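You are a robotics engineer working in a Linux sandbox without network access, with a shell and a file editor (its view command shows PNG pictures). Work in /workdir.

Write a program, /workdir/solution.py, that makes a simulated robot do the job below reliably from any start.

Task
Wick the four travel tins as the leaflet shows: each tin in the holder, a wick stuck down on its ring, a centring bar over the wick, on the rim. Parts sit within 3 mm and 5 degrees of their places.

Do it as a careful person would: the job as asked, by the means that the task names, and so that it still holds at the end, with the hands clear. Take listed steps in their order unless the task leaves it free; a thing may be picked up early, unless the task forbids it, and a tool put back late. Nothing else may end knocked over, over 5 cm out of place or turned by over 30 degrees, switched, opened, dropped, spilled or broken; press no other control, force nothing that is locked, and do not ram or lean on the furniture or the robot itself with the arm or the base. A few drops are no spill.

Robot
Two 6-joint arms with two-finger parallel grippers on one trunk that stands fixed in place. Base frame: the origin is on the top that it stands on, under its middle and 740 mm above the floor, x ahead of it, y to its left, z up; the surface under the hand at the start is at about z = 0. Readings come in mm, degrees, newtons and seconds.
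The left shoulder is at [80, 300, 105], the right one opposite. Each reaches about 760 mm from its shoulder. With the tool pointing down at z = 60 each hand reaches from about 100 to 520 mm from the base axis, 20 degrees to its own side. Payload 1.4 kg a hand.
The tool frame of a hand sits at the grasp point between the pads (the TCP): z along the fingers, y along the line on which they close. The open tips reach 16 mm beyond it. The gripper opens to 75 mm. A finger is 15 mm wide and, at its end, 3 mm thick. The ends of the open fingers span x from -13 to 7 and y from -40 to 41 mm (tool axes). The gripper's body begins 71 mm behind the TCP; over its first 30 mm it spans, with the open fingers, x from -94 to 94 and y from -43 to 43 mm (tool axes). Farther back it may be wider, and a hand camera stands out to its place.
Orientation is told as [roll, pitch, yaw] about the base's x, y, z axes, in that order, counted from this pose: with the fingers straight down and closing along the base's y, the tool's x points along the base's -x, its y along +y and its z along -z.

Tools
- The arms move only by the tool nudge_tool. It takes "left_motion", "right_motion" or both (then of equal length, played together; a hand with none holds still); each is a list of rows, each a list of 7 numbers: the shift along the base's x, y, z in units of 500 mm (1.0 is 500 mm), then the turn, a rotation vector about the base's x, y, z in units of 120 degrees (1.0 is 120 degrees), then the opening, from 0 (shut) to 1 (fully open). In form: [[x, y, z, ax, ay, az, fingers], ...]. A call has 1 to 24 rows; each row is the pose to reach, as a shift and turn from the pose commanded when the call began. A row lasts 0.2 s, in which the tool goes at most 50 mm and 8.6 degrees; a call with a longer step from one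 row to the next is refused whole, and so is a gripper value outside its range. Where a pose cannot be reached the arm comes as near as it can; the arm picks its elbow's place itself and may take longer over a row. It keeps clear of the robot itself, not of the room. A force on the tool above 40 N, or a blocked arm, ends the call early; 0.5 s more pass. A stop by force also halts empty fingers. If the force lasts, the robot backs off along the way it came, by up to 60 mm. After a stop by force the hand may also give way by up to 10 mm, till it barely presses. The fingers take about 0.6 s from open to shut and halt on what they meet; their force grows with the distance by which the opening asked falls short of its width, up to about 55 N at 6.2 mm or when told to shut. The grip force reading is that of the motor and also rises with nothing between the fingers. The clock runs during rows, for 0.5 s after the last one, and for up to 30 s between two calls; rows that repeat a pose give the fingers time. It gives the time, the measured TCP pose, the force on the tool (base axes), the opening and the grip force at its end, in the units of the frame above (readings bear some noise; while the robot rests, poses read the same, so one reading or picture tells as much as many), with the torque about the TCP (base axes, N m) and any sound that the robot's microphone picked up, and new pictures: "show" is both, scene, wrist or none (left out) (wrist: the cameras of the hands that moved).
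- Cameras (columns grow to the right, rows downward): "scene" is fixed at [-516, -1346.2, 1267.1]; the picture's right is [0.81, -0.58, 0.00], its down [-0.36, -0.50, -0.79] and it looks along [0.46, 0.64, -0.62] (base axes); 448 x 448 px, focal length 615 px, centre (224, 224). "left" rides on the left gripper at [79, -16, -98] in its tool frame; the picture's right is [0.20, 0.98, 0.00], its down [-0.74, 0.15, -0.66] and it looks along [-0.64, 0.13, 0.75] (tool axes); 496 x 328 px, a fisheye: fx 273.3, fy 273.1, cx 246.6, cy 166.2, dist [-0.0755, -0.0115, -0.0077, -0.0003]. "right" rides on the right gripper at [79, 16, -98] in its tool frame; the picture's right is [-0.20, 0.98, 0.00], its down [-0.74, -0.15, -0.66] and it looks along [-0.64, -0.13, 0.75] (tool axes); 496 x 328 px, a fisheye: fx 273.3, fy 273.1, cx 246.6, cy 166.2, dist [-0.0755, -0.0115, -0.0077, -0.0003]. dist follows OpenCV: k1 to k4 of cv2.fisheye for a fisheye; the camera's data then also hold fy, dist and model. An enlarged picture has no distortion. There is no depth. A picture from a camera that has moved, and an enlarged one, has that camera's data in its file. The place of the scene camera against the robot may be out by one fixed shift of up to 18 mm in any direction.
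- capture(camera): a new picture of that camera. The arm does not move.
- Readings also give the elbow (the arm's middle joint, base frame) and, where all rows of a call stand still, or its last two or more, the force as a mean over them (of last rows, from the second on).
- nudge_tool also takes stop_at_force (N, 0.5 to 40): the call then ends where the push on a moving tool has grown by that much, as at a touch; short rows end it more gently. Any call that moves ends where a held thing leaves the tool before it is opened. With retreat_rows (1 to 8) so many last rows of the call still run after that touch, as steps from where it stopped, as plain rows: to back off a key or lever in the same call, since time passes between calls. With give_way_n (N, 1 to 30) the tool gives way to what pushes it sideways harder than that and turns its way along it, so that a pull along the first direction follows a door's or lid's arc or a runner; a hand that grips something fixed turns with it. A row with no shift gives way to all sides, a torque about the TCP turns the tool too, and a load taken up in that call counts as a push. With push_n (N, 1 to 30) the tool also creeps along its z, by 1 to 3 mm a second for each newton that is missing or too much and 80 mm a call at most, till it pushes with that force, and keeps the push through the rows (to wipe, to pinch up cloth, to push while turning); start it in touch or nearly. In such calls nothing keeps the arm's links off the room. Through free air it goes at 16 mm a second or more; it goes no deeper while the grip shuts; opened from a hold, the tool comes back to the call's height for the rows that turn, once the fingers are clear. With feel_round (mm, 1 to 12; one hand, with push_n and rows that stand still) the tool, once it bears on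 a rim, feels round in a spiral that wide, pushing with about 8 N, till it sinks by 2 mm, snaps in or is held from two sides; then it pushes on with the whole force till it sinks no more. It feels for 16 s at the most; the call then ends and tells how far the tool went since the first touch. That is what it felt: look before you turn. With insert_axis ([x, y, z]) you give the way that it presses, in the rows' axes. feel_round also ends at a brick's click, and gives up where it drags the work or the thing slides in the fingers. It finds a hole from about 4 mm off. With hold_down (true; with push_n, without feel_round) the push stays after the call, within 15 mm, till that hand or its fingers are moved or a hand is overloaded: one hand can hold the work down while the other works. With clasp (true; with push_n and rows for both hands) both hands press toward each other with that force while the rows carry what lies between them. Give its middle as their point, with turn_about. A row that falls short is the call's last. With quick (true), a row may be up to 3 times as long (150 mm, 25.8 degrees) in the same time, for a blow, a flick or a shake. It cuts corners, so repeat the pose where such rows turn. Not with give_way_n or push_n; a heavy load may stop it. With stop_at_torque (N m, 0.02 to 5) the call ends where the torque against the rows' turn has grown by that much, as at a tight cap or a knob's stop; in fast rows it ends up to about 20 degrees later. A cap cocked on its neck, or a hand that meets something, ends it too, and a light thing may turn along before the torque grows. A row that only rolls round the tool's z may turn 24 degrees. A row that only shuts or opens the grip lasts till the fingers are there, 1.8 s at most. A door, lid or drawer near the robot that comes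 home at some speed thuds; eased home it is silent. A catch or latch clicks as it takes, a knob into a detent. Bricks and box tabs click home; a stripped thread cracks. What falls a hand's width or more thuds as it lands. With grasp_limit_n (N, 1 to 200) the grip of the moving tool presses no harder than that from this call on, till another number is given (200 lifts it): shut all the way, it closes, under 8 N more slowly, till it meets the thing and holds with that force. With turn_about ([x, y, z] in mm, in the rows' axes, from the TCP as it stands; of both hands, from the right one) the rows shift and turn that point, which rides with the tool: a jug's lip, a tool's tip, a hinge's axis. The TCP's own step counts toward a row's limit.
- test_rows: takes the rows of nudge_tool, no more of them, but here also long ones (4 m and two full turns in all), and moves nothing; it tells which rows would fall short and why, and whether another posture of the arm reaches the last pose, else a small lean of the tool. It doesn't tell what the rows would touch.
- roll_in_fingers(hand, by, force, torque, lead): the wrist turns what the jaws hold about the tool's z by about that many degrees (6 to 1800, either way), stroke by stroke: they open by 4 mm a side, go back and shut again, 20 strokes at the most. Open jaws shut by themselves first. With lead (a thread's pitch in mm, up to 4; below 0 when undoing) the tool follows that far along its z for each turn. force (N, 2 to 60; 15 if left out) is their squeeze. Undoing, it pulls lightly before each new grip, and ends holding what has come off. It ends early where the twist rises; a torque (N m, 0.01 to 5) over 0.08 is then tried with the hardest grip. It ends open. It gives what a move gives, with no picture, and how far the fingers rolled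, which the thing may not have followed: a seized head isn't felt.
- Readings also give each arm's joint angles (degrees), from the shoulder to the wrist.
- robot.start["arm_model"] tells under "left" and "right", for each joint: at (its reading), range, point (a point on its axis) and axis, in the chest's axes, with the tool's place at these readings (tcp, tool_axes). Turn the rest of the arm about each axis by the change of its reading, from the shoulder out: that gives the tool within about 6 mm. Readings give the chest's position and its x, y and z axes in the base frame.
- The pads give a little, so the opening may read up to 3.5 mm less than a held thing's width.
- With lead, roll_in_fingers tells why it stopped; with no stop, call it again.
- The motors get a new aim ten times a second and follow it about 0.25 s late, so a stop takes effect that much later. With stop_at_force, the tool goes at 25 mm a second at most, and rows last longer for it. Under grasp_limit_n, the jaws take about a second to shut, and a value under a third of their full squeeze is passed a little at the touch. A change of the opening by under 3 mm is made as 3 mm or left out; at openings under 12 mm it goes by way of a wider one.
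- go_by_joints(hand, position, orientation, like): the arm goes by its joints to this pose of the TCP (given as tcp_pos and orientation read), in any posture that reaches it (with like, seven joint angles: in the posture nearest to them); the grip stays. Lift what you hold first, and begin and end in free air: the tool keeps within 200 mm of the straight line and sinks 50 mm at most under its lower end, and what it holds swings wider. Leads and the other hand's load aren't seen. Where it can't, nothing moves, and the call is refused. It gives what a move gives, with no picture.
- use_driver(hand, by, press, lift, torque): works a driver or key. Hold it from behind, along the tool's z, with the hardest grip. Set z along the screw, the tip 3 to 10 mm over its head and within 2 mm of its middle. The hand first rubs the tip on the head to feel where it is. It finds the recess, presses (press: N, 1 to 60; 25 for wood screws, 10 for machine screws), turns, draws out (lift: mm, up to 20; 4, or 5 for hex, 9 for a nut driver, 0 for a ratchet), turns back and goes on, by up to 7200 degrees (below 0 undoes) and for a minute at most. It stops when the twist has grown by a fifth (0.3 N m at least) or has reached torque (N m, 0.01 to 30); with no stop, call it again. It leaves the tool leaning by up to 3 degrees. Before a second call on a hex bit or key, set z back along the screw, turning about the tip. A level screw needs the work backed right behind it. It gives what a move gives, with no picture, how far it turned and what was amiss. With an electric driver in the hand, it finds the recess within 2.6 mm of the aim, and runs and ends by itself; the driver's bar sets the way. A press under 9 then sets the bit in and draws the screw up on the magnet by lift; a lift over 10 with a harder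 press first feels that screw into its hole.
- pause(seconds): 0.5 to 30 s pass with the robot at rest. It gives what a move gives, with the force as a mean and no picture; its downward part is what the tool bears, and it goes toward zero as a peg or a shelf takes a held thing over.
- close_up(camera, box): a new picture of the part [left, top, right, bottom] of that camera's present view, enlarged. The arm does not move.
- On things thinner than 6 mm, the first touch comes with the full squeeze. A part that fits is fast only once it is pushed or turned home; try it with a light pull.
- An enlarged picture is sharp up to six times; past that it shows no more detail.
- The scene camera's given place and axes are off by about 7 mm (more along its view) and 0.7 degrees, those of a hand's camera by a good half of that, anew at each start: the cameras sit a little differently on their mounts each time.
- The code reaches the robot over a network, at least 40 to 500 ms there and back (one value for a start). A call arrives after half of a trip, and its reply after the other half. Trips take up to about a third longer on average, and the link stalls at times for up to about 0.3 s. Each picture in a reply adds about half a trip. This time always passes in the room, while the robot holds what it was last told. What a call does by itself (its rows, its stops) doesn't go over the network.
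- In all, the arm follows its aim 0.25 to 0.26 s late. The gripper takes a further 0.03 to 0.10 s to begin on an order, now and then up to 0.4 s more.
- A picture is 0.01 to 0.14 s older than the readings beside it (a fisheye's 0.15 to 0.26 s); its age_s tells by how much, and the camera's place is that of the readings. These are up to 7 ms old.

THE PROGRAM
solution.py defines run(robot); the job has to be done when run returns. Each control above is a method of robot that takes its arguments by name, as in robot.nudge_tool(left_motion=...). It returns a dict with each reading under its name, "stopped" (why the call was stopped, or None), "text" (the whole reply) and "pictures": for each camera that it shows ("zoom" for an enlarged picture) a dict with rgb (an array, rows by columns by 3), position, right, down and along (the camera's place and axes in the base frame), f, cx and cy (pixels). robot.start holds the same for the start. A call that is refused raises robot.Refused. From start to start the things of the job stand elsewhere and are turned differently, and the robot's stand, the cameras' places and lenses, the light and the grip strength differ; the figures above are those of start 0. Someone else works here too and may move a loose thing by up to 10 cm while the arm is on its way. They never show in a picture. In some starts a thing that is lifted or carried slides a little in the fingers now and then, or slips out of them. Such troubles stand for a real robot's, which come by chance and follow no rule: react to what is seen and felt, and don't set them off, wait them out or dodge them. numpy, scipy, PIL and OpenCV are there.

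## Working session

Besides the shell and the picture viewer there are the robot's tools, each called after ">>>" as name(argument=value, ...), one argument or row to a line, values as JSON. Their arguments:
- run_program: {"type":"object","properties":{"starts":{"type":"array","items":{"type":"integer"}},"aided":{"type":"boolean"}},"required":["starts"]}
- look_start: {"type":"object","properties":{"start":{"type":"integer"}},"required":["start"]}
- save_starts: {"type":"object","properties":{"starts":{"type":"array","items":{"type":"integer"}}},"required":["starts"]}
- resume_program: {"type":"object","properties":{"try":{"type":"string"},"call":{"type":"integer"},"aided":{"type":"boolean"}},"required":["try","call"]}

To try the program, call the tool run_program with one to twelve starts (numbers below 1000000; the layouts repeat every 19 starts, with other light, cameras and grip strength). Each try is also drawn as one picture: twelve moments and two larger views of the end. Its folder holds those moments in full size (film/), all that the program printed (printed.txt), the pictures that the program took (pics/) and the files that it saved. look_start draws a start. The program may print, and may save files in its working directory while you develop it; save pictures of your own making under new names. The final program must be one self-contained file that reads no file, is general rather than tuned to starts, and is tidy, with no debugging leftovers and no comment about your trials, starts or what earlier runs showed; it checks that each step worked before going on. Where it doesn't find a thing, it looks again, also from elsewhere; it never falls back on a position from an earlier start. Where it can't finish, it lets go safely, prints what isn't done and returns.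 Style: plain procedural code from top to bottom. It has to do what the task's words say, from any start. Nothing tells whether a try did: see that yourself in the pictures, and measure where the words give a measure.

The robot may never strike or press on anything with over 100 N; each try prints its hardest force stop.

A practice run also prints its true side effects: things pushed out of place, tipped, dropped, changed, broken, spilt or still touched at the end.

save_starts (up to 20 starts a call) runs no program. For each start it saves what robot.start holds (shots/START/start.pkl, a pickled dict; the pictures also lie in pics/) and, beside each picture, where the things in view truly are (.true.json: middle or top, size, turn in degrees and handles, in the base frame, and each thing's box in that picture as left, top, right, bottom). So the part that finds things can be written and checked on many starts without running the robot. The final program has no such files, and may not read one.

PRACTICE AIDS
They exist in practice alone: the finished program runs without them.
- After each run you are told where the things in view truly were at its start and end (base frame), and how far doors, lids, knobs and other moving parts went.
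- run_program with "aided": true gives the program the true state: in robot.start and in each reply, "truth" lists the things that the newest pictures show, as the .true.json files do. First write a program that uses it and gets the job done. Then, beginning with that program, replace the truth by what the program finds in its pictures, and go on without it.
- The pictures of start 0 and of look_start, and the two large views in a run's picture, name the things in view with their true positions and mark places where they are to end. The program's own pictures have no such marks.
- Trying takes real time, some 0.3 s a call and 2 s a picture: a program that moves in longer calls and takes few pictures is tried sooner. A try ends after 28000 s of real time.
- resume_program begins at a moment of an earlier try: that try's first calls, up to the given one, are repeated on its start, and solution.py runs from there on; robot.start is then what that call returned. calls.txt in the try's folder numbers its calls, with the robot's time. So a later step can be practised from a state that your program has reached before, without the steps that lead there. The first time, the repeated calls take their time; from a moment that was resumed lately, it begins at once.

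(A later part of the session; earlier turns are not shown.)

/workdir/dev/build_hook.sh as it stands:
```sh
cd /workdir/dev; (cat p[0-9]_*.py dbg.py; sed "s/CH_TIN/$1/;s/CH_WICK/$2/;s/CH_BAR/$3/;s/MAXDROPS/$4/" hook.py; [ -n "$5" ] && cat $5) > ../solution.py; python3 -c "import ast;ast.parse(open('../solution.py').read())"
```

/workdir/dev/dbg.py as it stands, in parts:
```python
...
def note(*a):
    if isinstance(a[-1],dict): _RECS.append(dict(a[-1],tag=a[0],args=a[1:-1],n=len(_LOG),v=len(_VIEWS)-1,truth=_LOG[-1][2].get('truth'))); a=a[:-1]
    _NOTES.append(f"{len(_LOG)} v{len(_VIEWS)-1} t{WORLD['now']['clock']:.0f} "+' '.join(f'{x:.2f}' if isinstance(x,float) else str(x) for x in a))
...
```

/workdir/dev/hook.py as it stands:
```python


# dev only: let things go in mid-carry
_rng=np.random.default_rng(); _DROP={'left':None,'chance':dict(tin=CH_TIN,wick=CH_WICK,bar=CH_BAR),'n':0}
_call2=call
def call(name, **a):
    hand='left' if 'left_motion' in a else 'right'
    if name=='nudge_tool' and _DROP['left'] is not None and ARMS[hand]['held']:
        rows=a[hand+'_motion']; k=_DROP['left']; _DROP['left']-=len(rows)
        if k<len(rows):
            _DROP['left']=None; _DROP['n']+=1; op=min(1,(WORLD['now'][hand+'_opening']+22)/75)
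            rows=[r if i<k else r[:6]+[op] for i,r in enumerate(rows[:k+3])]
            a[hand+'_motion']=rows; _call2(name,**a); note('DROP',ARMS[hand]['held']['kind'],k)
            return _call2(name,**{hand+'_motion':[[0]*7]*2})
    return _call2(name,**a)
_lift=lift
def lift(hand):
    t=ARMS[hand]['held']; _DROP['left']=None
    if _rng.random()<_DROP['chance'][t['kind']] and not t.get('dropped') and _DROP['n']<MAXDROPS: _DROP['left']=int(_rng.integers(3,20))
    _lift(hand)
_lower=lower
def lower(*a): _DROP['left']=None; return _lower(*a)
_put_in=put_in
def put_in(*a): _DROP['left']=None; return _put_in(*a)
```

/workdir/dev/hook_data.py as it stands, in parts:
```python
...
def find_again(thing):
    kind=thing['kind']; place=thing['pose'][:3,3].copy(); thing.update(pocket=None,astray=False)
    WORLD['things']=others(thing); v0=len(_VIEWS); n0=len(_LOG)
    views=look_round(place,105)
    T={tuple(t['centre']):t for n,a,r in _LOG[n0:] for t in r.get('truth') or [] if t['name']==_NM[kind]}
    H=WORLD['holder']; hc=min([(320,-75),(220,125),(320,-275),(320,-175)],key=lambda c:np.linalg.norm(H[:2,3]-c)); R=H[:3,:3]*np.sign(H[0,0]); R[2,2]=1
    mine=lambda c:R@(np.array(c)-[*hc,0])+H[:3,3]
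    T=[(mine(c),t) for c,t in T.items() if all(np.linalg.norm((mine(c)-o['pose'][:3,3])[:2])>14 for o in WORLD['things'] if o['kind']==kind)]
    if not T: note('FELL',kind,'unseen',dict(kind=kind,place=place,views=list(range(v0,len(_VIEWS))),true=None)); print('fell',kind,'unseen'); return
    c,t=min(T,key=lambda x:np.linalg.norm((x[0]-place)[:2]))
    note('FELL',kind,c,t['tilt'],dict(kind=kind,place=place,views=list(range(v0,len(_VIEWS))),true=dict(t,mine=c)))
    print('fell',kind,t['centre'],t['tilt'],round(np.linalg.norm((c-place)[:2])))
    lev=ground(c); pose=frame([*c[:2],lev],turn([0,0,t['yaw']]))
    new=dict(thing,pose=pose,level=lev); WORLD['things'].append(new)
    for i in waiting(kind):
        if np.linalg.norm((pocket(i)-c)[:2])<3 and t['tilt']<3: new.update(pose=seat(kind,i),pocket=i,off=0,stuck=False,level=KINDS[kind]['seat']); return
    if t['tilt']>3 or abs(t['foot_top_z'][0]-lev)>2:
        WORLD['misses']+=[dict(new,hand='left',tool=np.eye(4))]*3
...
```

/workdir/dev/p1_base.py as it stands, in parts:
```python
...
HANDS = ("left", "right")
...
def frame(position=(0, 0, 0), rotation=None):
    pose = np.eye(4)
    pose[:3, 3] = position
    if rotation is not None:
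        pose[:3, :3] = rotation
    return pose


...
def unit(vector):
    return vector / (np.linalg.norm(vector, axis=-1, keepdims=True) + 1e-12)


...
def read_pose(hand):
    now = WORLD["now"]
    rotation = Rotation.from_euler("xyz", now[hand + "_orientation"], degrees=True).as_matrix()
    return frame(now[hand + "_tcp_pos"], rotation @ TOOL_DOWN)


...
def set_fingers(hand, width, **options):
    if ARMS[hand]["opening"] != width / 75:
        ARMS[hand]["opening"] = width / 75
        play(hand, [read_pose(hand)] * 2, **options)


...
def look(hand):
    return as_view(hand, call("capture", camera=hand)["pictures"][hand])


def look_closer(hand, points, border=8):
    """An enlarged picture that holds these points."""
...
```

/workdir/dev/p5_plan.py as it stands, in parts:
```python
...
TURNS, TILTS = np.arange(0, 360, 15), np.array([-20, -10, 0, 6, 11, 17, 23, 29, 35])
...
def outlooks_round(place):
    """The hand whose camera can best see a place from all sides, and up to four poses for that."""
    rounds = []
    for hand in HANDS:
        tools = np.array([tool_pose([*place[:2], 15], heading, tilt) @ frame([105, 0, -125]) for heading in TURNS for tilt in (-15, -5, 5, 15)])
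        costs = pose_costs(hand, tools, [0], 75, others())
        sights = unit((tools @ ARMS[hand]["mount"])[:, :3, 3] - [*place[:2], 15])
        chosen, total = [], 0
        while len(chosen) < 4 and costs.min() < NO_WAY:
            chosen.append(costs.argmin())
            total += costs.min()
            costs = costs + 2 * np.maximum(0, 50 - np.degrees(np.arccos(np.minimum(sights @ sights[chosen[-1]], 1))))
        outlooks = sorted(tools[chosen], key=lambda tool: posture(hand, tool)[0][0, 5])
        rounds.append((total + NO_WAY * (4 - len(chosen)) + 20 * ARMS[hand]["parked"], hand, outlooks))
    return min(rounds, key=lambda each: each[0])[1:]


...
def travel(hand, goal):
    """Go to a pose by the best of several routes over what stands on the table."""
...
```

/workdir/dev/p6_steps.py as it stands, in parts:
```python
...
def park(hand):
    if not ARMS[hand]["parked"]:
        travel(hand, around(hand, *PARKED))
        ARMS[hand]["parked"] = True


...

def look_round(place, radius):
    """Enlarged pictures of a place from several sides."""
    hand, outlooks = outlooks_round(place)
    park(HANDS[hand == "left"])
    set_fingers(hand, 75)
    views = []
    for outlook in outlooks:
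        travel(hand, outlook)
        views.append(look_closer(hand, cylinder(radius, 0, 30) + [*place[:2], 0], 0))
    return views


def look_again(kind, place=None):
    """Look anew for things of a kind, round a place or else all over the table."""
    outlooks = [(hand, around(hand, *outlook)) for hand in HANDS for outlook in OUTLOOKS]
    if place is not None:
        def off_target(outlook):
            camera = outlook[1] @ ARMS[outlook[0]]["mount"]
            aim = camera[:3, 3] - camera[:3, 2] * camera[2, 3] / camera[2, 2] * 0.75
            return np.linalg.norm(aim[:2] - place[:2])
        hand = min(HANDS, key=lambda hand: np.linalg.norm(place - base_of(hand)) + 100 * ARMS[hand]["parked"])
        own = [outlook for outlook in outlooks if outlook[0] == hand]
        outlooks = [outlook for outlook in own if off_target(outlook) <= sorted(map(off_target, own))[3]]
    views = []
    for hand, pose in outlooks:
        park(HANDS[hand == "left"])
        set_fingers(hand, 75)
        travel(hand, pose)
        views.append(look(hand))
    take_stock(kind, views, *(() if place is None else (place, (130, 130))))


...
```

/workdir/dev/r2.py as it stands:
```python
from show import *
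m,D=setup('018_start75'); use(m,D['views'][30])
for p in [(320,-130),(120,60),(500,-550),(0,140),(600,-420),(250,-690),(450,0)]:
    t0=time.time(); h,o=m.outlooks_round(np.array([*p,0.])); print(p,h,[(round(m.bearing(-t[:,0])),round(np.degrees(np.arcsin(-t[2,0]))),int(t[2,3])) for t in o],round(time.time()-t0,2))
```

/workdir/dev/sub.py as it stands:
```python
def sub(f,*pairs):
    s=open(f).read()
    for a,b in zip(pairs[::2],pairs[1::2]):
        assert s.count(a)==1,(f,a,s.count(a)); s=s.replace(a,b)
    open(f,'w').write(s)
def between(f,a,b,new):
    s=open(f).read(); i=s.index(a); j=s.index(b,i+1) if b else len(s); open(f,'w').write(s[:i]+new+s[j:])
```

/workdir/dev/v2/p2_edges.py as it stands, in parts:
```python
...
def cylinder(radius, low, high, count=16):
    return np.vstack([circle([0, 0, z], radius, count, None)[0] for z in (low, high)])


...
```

View /workdir/pics/z.png

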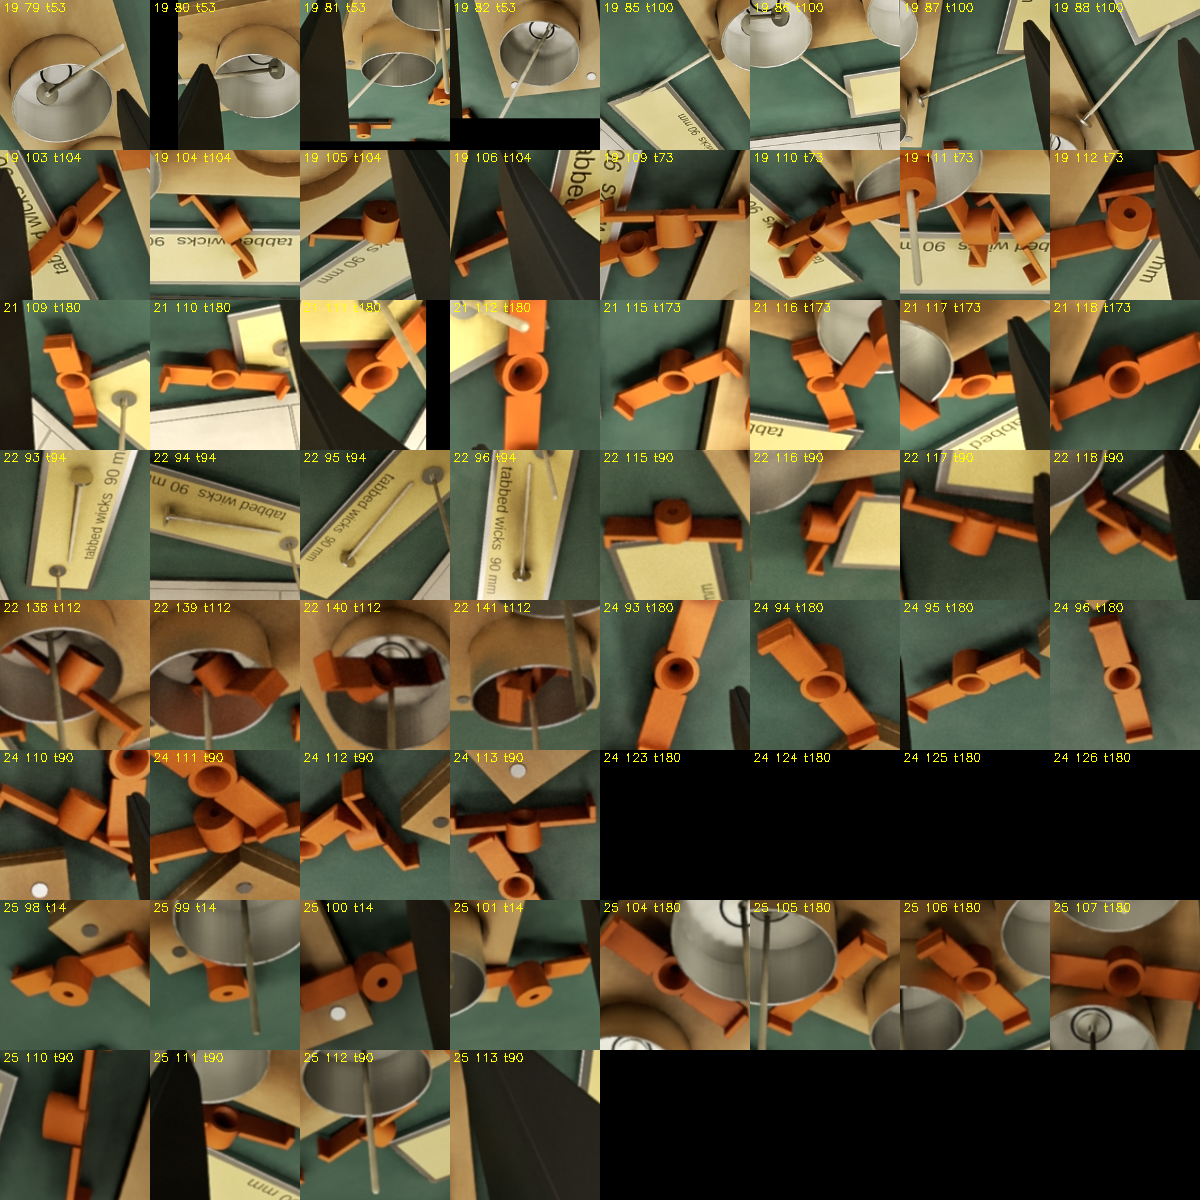

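```bash
cd /workdir/dev; cat > ed.py <<'E'
from sub import *
sub('p5_plan.py','@ frame([105, 0, -125]) for heading in TURNS for tilt in (-15, -5, 5, 15)])','@ frame([40, 0, -160]) for heading in TURNS for tilt in (-5, 5, 15, 25)])')
between('p6_steps.py','def look_round(','def look_again(','''def look_round(place, body=None):
    """Pictures of a place from several sides, enlarged ones if a body of points is given."""
    hand, outlooks = outlooks_round(place)
    park(HANDS[hand == "left"])
    set_fingers(hand, 75)
    views = []
    for outlook in outlooks:
        travel(hand, outlook)
        views.append(look(hand) if body is None else look_closer(hand, body))
    return views


''')
sub('hook_data.py','look_round(place,105)','look_round(place)',
"    note('FELL',kind,c,t['tilt'],dict(kind=kind,place=place,views=list(range(v0,len(_VIEWS))),true=dict(t,mine=c)))",
"""    v1=len(_VIEWS)
    if t['tilt']>3: cc=c+_rng.normal(size=3)*4; look_round(cc,cylinder(50,-20,20)+cc)
    note('FELL',kind,c,t['tilt'],dict(kind=kind,place=place,views=list(range(v0,v1)),close=list(range(v1,len(_VIEWS))),true=dict(t,mine=c)))""",
"print('fell',kind,t['centre'],t['tilt'],round(np.linalg.norm((c-place)[:2])))","pass")
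sub('hook.py',
"            rows=[r if i<k else r[:6]+[op] for i,r in enumerate(rows[:k+3])]\n",
"""            if _rng.random()<0.5:
                ax=read_pose(hand)[:3,1]*_rng.choice([-1,1])+read_pose(hand)[:3,0]*_rng.uniform(-1,1); ax=unit(ax*[1,1,0])*8/120; b=np.array(rows[k])
                rows=rows[:k+1]+[list(b+np.r_[0,0,min(j,3)*0.02,ax*j,0]) for j in range(1,7)]; k=len(rows); rows+=[rows[-1]]*3
            rows=[r if i<k else r[:6]+[op] for i,r in enumerate(rows[:k+3])]
""",
"            return _call2(name,**{hand+'_motion':[[0]*7]*2})","            _call2(name,**{hand+'_motion':[[0,0,0.08,0,0,0,op]]})\n            return _call2(name,**{hand+'_motion':[[0]*7]*2})")
s=open('hook.py').read()+'''_print2=print
def print(*a):
    if 'slipped' in a[0] or 'not where' in a[0]: note('PRINT',*a)
    else: _print2(*a)
'''
open('hook.py','w').write(s)
E
python3 ed.py; python3 r2.py; sh build_hook.sh 0.3 0.6 0.8 12 hook_data.py
```

```text
(320, -130) right [(105, 25, 143), (30, 15, 159), (-30, 25, 143), (-75, -5, 177)] 0.08
(120, 60) left [(165, -5, 177), (-135, 25, 143), (-60, 15, 159), (-45, 25, 143)] 0.08
(500, -550) right [(15, 25, 143), (0, 25, 143), (-30, 15, 159), (-75, 25, 143)] 0.06
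(0, 140) right [(165, 25, 143), (165, 25, 143), (150, 25, 143), (150, 25, 143)] 0.08
(600, -420) right [(30, 25, 143), (15, 25, 143), (-30, 25, 143), (-45, 25, 143)] 0.06
(250, -690) right [(0, 25, 143), (-60, 25, 143), (-60, 15, 159), (-120, 25, 143)] 0.06
(450, 0) left [(-90, 25, 143), (-60, 25, 143), (-30, 15, 159), (15, 25, 143)] 0.08
```

>>> run_program(
  starts=[27,29,31,33,34,35,36,37],
  aided=true,
)

```text
start 27: the program ran to its end; ended at 726 s after 414 calls; force stops 0; side effects: none; picture: runs/020_start27/film.png
truly, at the start (base frame, mm): travel tin middle [137.0, -59.0, 19.0], turned 167.0 degrees; tabbed wick middle [463.0, -143.0, 51.0], turned 91.0 degrees; centring bar middle [445.0, -412.0, 11.0], turned -18.0 degrees; travel tin middle [378.0, 87.0, 19.0], turned 75.0 degrees; tabbed wick middle [463.0, -191.0, 51.0], turned 91.0 degrees; centring bar middle [399.0, -277.0, 11.0], turned 92.0 degrees; travel tin middle [507.0, 210.0, 19.0], turned 62.0 degrees; tabbed wick middle [464.0, -239.0, 51.0], turned 91.0 degrees; centring bar middle [283.0, -423.0, 11.0], turned -137.0 degrees; travel tin middle [233.0, 81.0, 19.0], turned 86.0 degrees; tabbed wick middle [465.0, -287.0, 51.0], turned 91.0 degrees; centring bar middle [184.0, -526.0, 11.0], turned 78.0 degrees; wick plate middle [459.0, -215.0, 3.0], turned -89.0 degrees; wick spool middle [630.0, 325.0, 40.0], turned 90.0 degrees; leaflet middle [612.0, -156.0, 133.0], turned -90.0 degrees; lid carton middle [630.0, -655.0, 40.0], turned -97.0 degrees
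truly, at the end (base frame, mm): travel tin middle [321.0, -310.0, 25.0], turned 90.0 degrees; tabbed wick middle [274.0, -384.0, 13.0], turned 137.0 degrees; centring bar middle [320.0, -309.0, 48.0], turned 0.0 degrees; travel tin middle [320.0, -40.0, 25.0], turned 59.0 degrees; tabbed wick middle [320.0, -128.0, 55.0], turned 93.0 degrees; centring bar middle [316.0, -55.0, 43.0], turned -142.0 degrees; travel tin middle [320.0, -129.0, 25.0], turned 16.0 degrees; tabbed wick middle [320.0, -41.0, 55.0], turned 73.0 degrees; centring bar middle [283.0, -423.0, 11.0], turned -138.0 degrees; travel tin middle [320.0, -221.0, 25.0], turned 24.0 degrees; tabbed wick middle [319.0, -310.0, 55.0], turned 91.0 degrees; centring bar middle [282.0, -403.0, 16.0], turned 132.0 degrees; wick plate middle [458.0, -215.0, 3.0], turned -89.0 degrees
414 Not done: pocket 2 has no wick; pocket 2 has no bar; pocket 3 has no bar; pocket 4 has no bar.
clock 725.8 calls 414 views 114 cpu 76

start 29: the program ran to its end; ended at 598 s after 409 calls; force stops 0; side effects: none; picture: runs/020_start29/film.png
truly, at the start (base frame, mm): travel tin middle [143.0, 488.0, 19.0], turned -33.0 degrees; tabbed wick middle [371.0, 129.0, 51.0], turned 93.0 degrees; centring bar middle [111.0, 111.0, 11.0], turned -103.0 degrees; travel tin middle [3.0, 136.0, 19.0], turned -116.0 degrees; tabbed wick middle [374.0, 81.0, 51.0], turned 93.0 degrees; centring bar middle [344.0, -223.0, 11.0], turned -55.0 degrees; travel tin middle [345.0, 293.0, 19.0], turned -56.0 degrees; tabbed wick middle [376.0, 33.0, 51.0], turned 93.0 degrees; centring bar middle [295.0, 165.0, 11.0], turned 98.0 degrees; travel tin middle [288.0, 498.0, 19.0], turned 168.0 degrees; tabbed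 wick middle [379.0, -15.0, 51.0], turned 93.0 degrees; centring bar middle [356.0, -131.0, 11.0], turned -39.0 degrees; lid carton middle [530.0, -355.0, 40.0], turned -97.0 degrees; leaflet middle [519.0, 125.0, 133.0], turned -90.0 degrees; wick plate middle [370.0, 57.0, 3.0], turned -87.0 degrees; wick spool middle [530.0, 625.0, 40.0], turned 90.0 degrees
truly, at the end (base frame, mm): travel tin middle [219.0, 260.0, 25.0], turned -105.0 degrees; tabbed wick middle [234.0, 152.0, 52.0], turned 67.0 degrees; centring bar middle [111.0, 111.0, 11.0], turned -103.0 degrees; travel tin middle [153.0, 147.0, 28.0], turned -100.0 degrees; tabbed wick middle [201.0, 274.0, 44.0], turned 172.0 degrees; centring bar middle [220.0, -11.0, 48.0], turned 0.0 degrees; travel tin middle [220.0, -10.0, 25.0], turned -117.0 degrees; tabbed wick middle [220.0, -10.0, 55.0], turned 104.0 degrees; centring bar middle [295.0, 165.0, 11.0], turned 98.0 degrees; travel tin middle [220.0, 171.0, 25.0], turned 63.0 degrees; tabbed wick middle [279.0, 108.0, 12.0], turned -154.0 degrees; centring bar middle [356.0, -131.0, 11.0], turned -39.0 degrees; wick spool middle [530.0, 625.0, 40.0], turned 90.0 degrees; lid carton middle [530.0, -355.0, 40.0], turned -97.0 degrees
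truly, parts that move: kettle switch turns from 0 (shut) to 14 (open) degrees: 0 at the start, 0 to 0 on the way, 0 at the end
409 Not done: pocket 2 has no tin; pocket 2 has no wick; pocket 2 has no bar; pocket 3 has no wick; pocket 3 has no bar; pocket 4 has no wick; pocket 4 has no bar.
clock 598.1 calls 409 views 115 cpu 80

start 31: the program ran to its end; ended at 410 s after 313 calls; force stops 0; side effects: none; picture: runs/020_start31/film.png
truly, at the start (base frame, mm): travel tin middle [165.0, -90.0, 19.0], turned 109.0 degrees; tabbed wick middle [447.0, -181.0, 51.0], turned 81.0 degrees; centring bar middle [244.0, -482.0, 11.0], turned -27.0 degrees; travel tin middle [277.0, 123.0, 19.0], turned -67.0 degrees; tabbed wick middle [440.0, -229.0, 51.0], turned 81.0 degrees; centring bar middle [331.0, -552.0, 11.0], turned -102.0 degrees; travel tin middle [427.0, 67.0, 19.0], turned -178.0 degrees; tabbed wick middle [432.0, -276.0, 51.0], turned 81.0 degrees; centring bar middle [213.0, -211.0, 11.0], turned 164.0 degrees; travel tin middle [288.0, 242.0, 19.0], turned 150.0 degrees; tabbed wick middle [425.0, -323.0, 51.0], turned 81.0 degrees; centring bar middle [557.0, -468.0, 11.0], turned 148.0 degrees; wick spool middle [630.0, 325.0, 40.0], turned 90.0 degrees; wick plate middle [431.0, -251.0, 3.0], turned -99.0 degrees; lid carton middle [630.0, -655.0, 40.0], turned -97.0 degrees; leaflet middle [618.0, -194.0, 133.0], turned -90.0 degrees
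truly, at the end (base frame, mm): travel tin middle [320.0, -310.0, 25.0], turned 49.0 degrees; tabbed wick middle [311.0, -143.0, 55.0], turned 67.0 degrees; centring bar middle [321.0, -221.0, 48.0], turned 0.0 degrees; travel tin middle [320.0, -221.0, 25.0], turned -97.0 degrees; tabbed wick middle [320.0, -221.0, 55.0], turned 68.0 degrees; centring bar middle [331.0, -552.0, 11.0], turned -102.0 degrees; travel tin middle [320.0, -129.0, 25.0], turned 167.0 degrees; tabbed wick middle [432.0, -276.0, 51.0], turned 81.0 degrees; centring bar middle [213.0, -211.0, 11.0], turned 164.0 degrees; travel tin middle [319.0, -40.0, 25.0], turned 104.0 degrees; tabbed wick middle [416.0, -274.0, 9.0], turned 100.0 degrees; centring bar middle [557.0, -468.0, 11.0], turned 148.0 degrees; wick plate middle [431.0, -251.0, 3.0], turned -99.0 degrees
313 Not done: pocket 1 has no wick; pocket 1 has no bar; pocket 3 has no wick; pocket 3 has no bar; pocket 4 has no wick; pocket 4 has no bar.
clock 410.4 calls 313 views 93 cpu 62

start 33: the program ran to its end; ended at 524 s after 381 calls; force stops 0; side effects: none; picture: runs/020_start33/film.png
truly, at the start (base frame, mm): travel tin middle [525.0, 177.0, 19.0], turned -66.0 degrees; tabbed wick middle [455.0, -91.0, 51.0], turned 78.0 degrees; centring bar middle [206.0, -150.0, 11.0], turned -14.0 degrees; travel tin middle [347.0, 184.0, 19.0], turned 27.0 degrees; tabbed wick middle [445.0, -138.0, 51.0], turned 78.0 degrees; centring bar middle [493.0, -484.0, 11.0], turned -83.0 degrees; travel tin middle [134.0, -54.0, 19.0], turned -39.0 degrees; tabbed wick middle [434.0, -185.0, 51.0], turned 78.0 degrees; centring bar middle [234.0, -417.0, 11.0], turned 95.0 degrees; travel tin middle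 [446.0, 17.0, 19.0], turned -1.0 degrees; tabbed wick middle [424.0, -231.0, 51.0], turned 78.0 degrees; centring bar middle [300.0, -577.0, 11.0], turned -177.0 degrees; wick plate middle [434.0, -160.0, 3.0], turned -102.0 degrees; leaflet middle [613.0, -192.0, 133.0], turned -90.0 degrees; wick spool middle [630.0, 325.0, 40.0], turned 90.0 degrees; lid carton middle [630.0, -655.0, 40.0], turned -97.0 degrees
truly, at the end (base frame, mm): travel tin middle [320.0, -131.0, 25.0], turned -115.0 degrees; tabbed wick middle [455.0, -91.0, 51.0], turned 77.0 degrees; centring bar middle [223.0, -109.0, 9.0], turned -57.0 degrees; travel tin middle [320.0, -39.0, 25.0], turned -2.0 degrees; tabbed wick middle [444.0, -137.0, 51.0], turned 77.0 degrees; centring bar middle [440.0, -458.0, 9.0], turned -109.0 degrees; travel tin middle [321.0, -309.0, 31.0], turned -101.0 degrees; tabbed wick middle [320.0, -131.0, 55.0], turned 58.0 degrees; centring bar middle [343.0, -184.0, 20.0], turned -148.0 degrees; travel tin middle [393.0, -124.0, 31.0], turned -42.0 degrees; tabbed wick middle [320.0, -41.0, 55.0], turned 75.0 degrees; centring bar middle [351.0, -210.0, 20.0], turned -167.0 degrees
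381 Not done: pocket 1 has no tin; pocket 1 has no wick; pocket 1 has no bar; pocket 2 has no tin; pocket 2 has no wick; pocket 2 has no bar; pocket 3 has no bar; pocket 4 has no bar.
clock 523.8 calls 381 views 112 cpu 77

start 34: the program ran to its end; ended at 664 s after 468 calls; force stops 0; side effects: none; picture: runs/020_start34/film.png
truly, at the start (base frame, mm): travel tin middle [179.0, 20.0, 19.0], turned -140.0 degrees; tabbed wick middle [467.0, -52.0, 51.0], turned 91.0 degrees; centring bar middle [404.0, -396.0, 11.0], turned 30.0 degrees; travel tin middle [289.0, 97.0, 19.0], turned -139.0 degrees; tabbed wick middle [468.0, -100.0, 51.0], turned 91.0 degrees; centring bar middle [173.0, -269.0, 11.0], turned -158.0 degrees; travel tin middle [311.0, 247.0, 19.0], turned -83.0 degrees; tabbed wick middle [469.0, -148.0, 51.0], turned 91.0 degrees; centring bar middle [515.0, -536.0, 11.0], turned -87.0 degrees; travel tin middle [450.0, 47.0, 19.0], turned -124.0 degrees; tabbed wick middle [470.0, -196.0, 51.0], turned 91.0 degrees; centring bar middle [361.0, -476.0, 11.0], turned -143.0 degrees; wick plate middle [464.0, -124.0, 3.0], turned -89.0 degrees; wick spool middle [630.0, 325.0, 40.0], turned 90.0 degrees; leaflet middle [615.0, -183.0, 133.0], turned -91.0 degrees; lid carton middle [630.0, -655.0, 40.0], turned -97.0 degrees
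truly, at the end (base frame, mm): travel tin middle [319.0, -220.0, 25.0], turned 163.0 degrees; tabbed wick middle [318.0, -39.0, 55.0], turned 72.0 degrees; centring bar middle [399.0, -253.0, 13.0], turned 8.0 degrees; travel tin middle [320.0, -309.0, 25.0], turned 128.0 degrees; tabbed wick middle [320.0, -220.0, 55.0], turned 42.0 degrees; centring bar middle [318.0, -309.0, 48.0], turned 178.0 degrees; travel tin middle [320.0, -39.0, 25.0], turned -137.0 degrees; tabbed wick middle [318.0, -130.0, 55.0], turned 57.0 degrees; centring bar middle [318.0, -129.0, 48.0], turned 0.0 degrees; travel tin middle [319.0, -130.0, 25.0], turned -153.0 degrees; tabbed wick middle [319.0, -310.0, 55.0], turned 18.0 degrees; centring bar middle [319.0, -38.0, 48.0], turned -179.0 degrees
468 Not done: pocket 2 has no bar.
clock 664.0 calls 468 views 126 cpu 88

start 35: the program ran to its end; ended at 669 s after 445 calls; force stops 0; side effects: none; picture: runs/020_start35/film.png
truly, at the start (base frame, mm): travel tin middle [203.0, -185.0, 19.0], turned -21.0 degrees; tabbed wick middle [423.0, -24.0, 51.0], turned 90.0 degrees; centring bar middle [431.0, -298.0, 11.0], turned -98.0 degrees; travel tin middle [349.0, 119.0, 19.0], turned 144.0 degrees; tabbed wick middle [423.0, -72.0, 51.0], turned 90.0 degrees; centring bar middle [377.0, -505.0, 11.0], turned -102.0 degrees; travel tin middle [240.0, 214.0, 19.0], turned -101.0 degrees; tabbed wick middle [424.0, -120.0, 51.0], turned 90.0 degrees; centring bar middle [277.0, -669.0, 11.0], turned 87.0 degrees; travel tin middle [326.0, 264.0, 19.0], turned 83.0 degrees; tabbed wick middle [424.0, -168.0, 51.0], turned 90.0 degrees; centring bar middle [500.0, -537.0, 11.0], turned 91.0 degrees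; wick plate middle [419.0, -96.0, 3.0], turned -90.0 degrees; wick spool middle [630.0, 325.0, 40.0], turned 90.0 degrees; leaflet middle [601.0, -60.0, 133.0], turned -90.0 degrees; lid carton middle [630.0, -655.0, 40.0], turned -97.0 degrees
truly, at the end (base frame, mm): travel tin middle [320.0, -310.0, 25.0], turned -62.0 degrees; tabbed wick middle [320.0, -310.0, 55.0], turned 30.0 degrees; centring bar middle [319.0, -129.0, 48.0], turned 176.0 degrees; travel tin middle [320.0, -130.0, 25.0], turned 108.0 degrees; tabbed wick middle [320.0, -129.0, 55.0], turned 59.0 degrees; centring bar middle [321.0, -310.0, 48.0], turned 0.0 degrees; tabbed wick middle [373.0, -76.0, 17.0], turned 121.0 degrees; centring bar middle [317.0, -446.0, 11.0], turned -178.0 degrees; travel tin middle [320.0, -39.0, 25.0], turned 28.0 degrees; tabbed wick middle [318.0, -40.0, 55.0], turned 65.0 degrees; centring bar middle [383.0, -54.0, 17.0], turned 165.0 degrees
445 Not done: pocket 2 has no tin; pocket 2 has no wick; pocket 2 has no bar; pocket 4 has no bar.
clock 668.9 calls 445 views 125 cpu 87

start 36: the program ran to its end; ended at 672 s after 494 calls; force stops 0; side effects: none; picture: runs/020_start36/film.png
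truly, at the start (base frame, mm): travel tin middle [293.0, 99.0, 19.0], turned -134.0 degrees; tabbed wick middle [438.0, -40.0, 51.0], turned 94.0 degrees; centring bar middle [377.0, -505.0, 11.0], turned 102.0 degrees; travel tin middle [211.0, 222.0, 19.0], turned 94.0 degrees; tabbed wick middle [441.0, -88.0, 51.0], turned 94.0 degrees; centring bar middle [442.0, -580.0, 11.0], turned 80.0 degrees; travel tin middle [185.0, -76.0, 19.0], turned 68.0 degrees; tabbed wick middle [445.0, -136.0, 51.0], turned 94.0 degrees; centring bar middle [612.0, -412.0, 11.0], turned 135.0 degrees; travel tin middle [409.0, 134.0, 19.0], turned 12.0 degrees; tabbed wick middle [449.0, -184.0, 51.0], turned 94.0 degrees; centring bar middle [383.0, -378.0, 11.0], turned 48.0 degrees; wick plate middle [438.0, -113.0, 3.0], turned -86.0 degrees; wick spool middle [630.0, 325.0, 40.0], turned 90.0 degrees; leaflet middle [602.0, -147.0, 133.0], turned -91.0 degrees; lid carton middle [630.0, -655.0, 40.0], turned -97.0 degrees
truly, at the end (base frame, mm): travel tin middle [320.0, -311.0, 25.0], turned 136.0 degrees; tabbed wick middle [321.0, -39.0, 55.0], turned 76.0 degrees; centring bar middle [432.0, -360.0, 11.0], turned -53.0 degrees; travel tin middle [320.0, -39.0, 25.0], turned 59.0 degrees; tabbed wick middle [320.0, -131.0, 55.0], turned 63.0 degrees; centring bar middle [319.0, -218.0, 48.0], turned 1.0 degrees; travel tin middle [320.0, -219.0, 25.0], turned 26.0 degrees; tabbed wick middle [318.0, -311.0, 55.0], turned 33.0 degrees; centring bar middle [380.0, -237.0, 9.0], turned 64.0 degrees; travel tin middle [319.0, -130.0, 25.0], turned -17.0 degrees; tabbed wick middle [319.0, -219.0, 55.0], turned 37.0 degrees; centring bar middle [319.0, -311.0, 48.0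], turned 0.0 degrees
494 Not done: pocket 3 has no bar; pocket 4 has no bar.
clock 672.3 calls 494 views 133 cpu 91

start 37: the program ran to its end; ended at 734 s after 426 calls; force stops 0; side effects: none; picture: runs/020_start37/film.png
truly, at the start (base frame, mm): travel tin middle [309.0, 90.0, 19.0], turned -68.0 degrees; tabbed wick middle [465.0, -205.0, 51.0], turned 80.0 degrees; centring bar middle [515.0, -545.0, 11.0], turned 66.0 degrees; travel tin middle [205.0, -92.0, 19.0], turned -24.0 degrees; tabbed wick middle [456.0, -253.0, 51.0], turned 80.0 degrees; centring bar middle [403.0, -567.0, 11.0], turned 139.0 degrees; travel tin middle [130.0, 64.0, 19.0], turned 84.0 degrees; tabbed wick middle [448.0, -300.0, 51.0], turned 80.0 degrees; centring bar middle [204.0, -187.0, 11.0], turned -124.0 degrees; travel tin middle [439.0, 89.0, 19.0], turned 119.0 degrees; tabbed wick middle [439.0, -347.0, 51.0], turned 80.0 degrees; wick plate middle [447.0, -275.0, 3.0], turned -100.0 degrees; leaflet middle [615.0, -177.0, 133.0], turned -89.0 degrees; wick spool middle [630.0, 325.0, 40.0], turned 90.0 degrees; lid carton middle [630.0, -655.0, 40.0], turned -97.0 degrees
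truly, at the end (base frame, mm): travel tin middle [328.0, 37.0, 29.0], turned -70.0 degrees; tabbed wick middle [465.0, -206.0, 51.0], turned 80.0 degrees; centring bar middle [409.0, -354.0, 11.0], turned 109.0 degrees; travel tin middle [321.0, -220.0, 25.0], turned -68.0 degrees; tabbed wick middle [319.0, -42.0, 55.0], turned 78.0 degrees; centring bar middle [349.0, -401.0, 11.0], turned 50.0 degrees; travel tin middle [319.0, -310.0, 25.0], turned -32.0 degrees; tabbed wick middle [319.0, -310.0, 55.0], turned 140.0 degrees; centring bar middle [332.0, -120.0, 17.0], turned 12.0 degrees; travel tin middle [321.0, -39.0, 25.0], turned 58.0 degrees; tabbed wick middle [320.0, -220.0, 55.0], turned 173.0 degrees; centring bar middle [318.0, -321.0, 48.0], turned 12.0 degrees; wick plate middle [447.0, -275.0, 3.0], turned -100.0 degrees
426 Not done: pocket 1 has no bar; pocket 2 has no bar; pocket 3 has no tin; pocket 3 has no wick; pocket 3 has no bar; pocket 4 has no bar.
clock 734.0 calls 426 views 121 cpu 84
```

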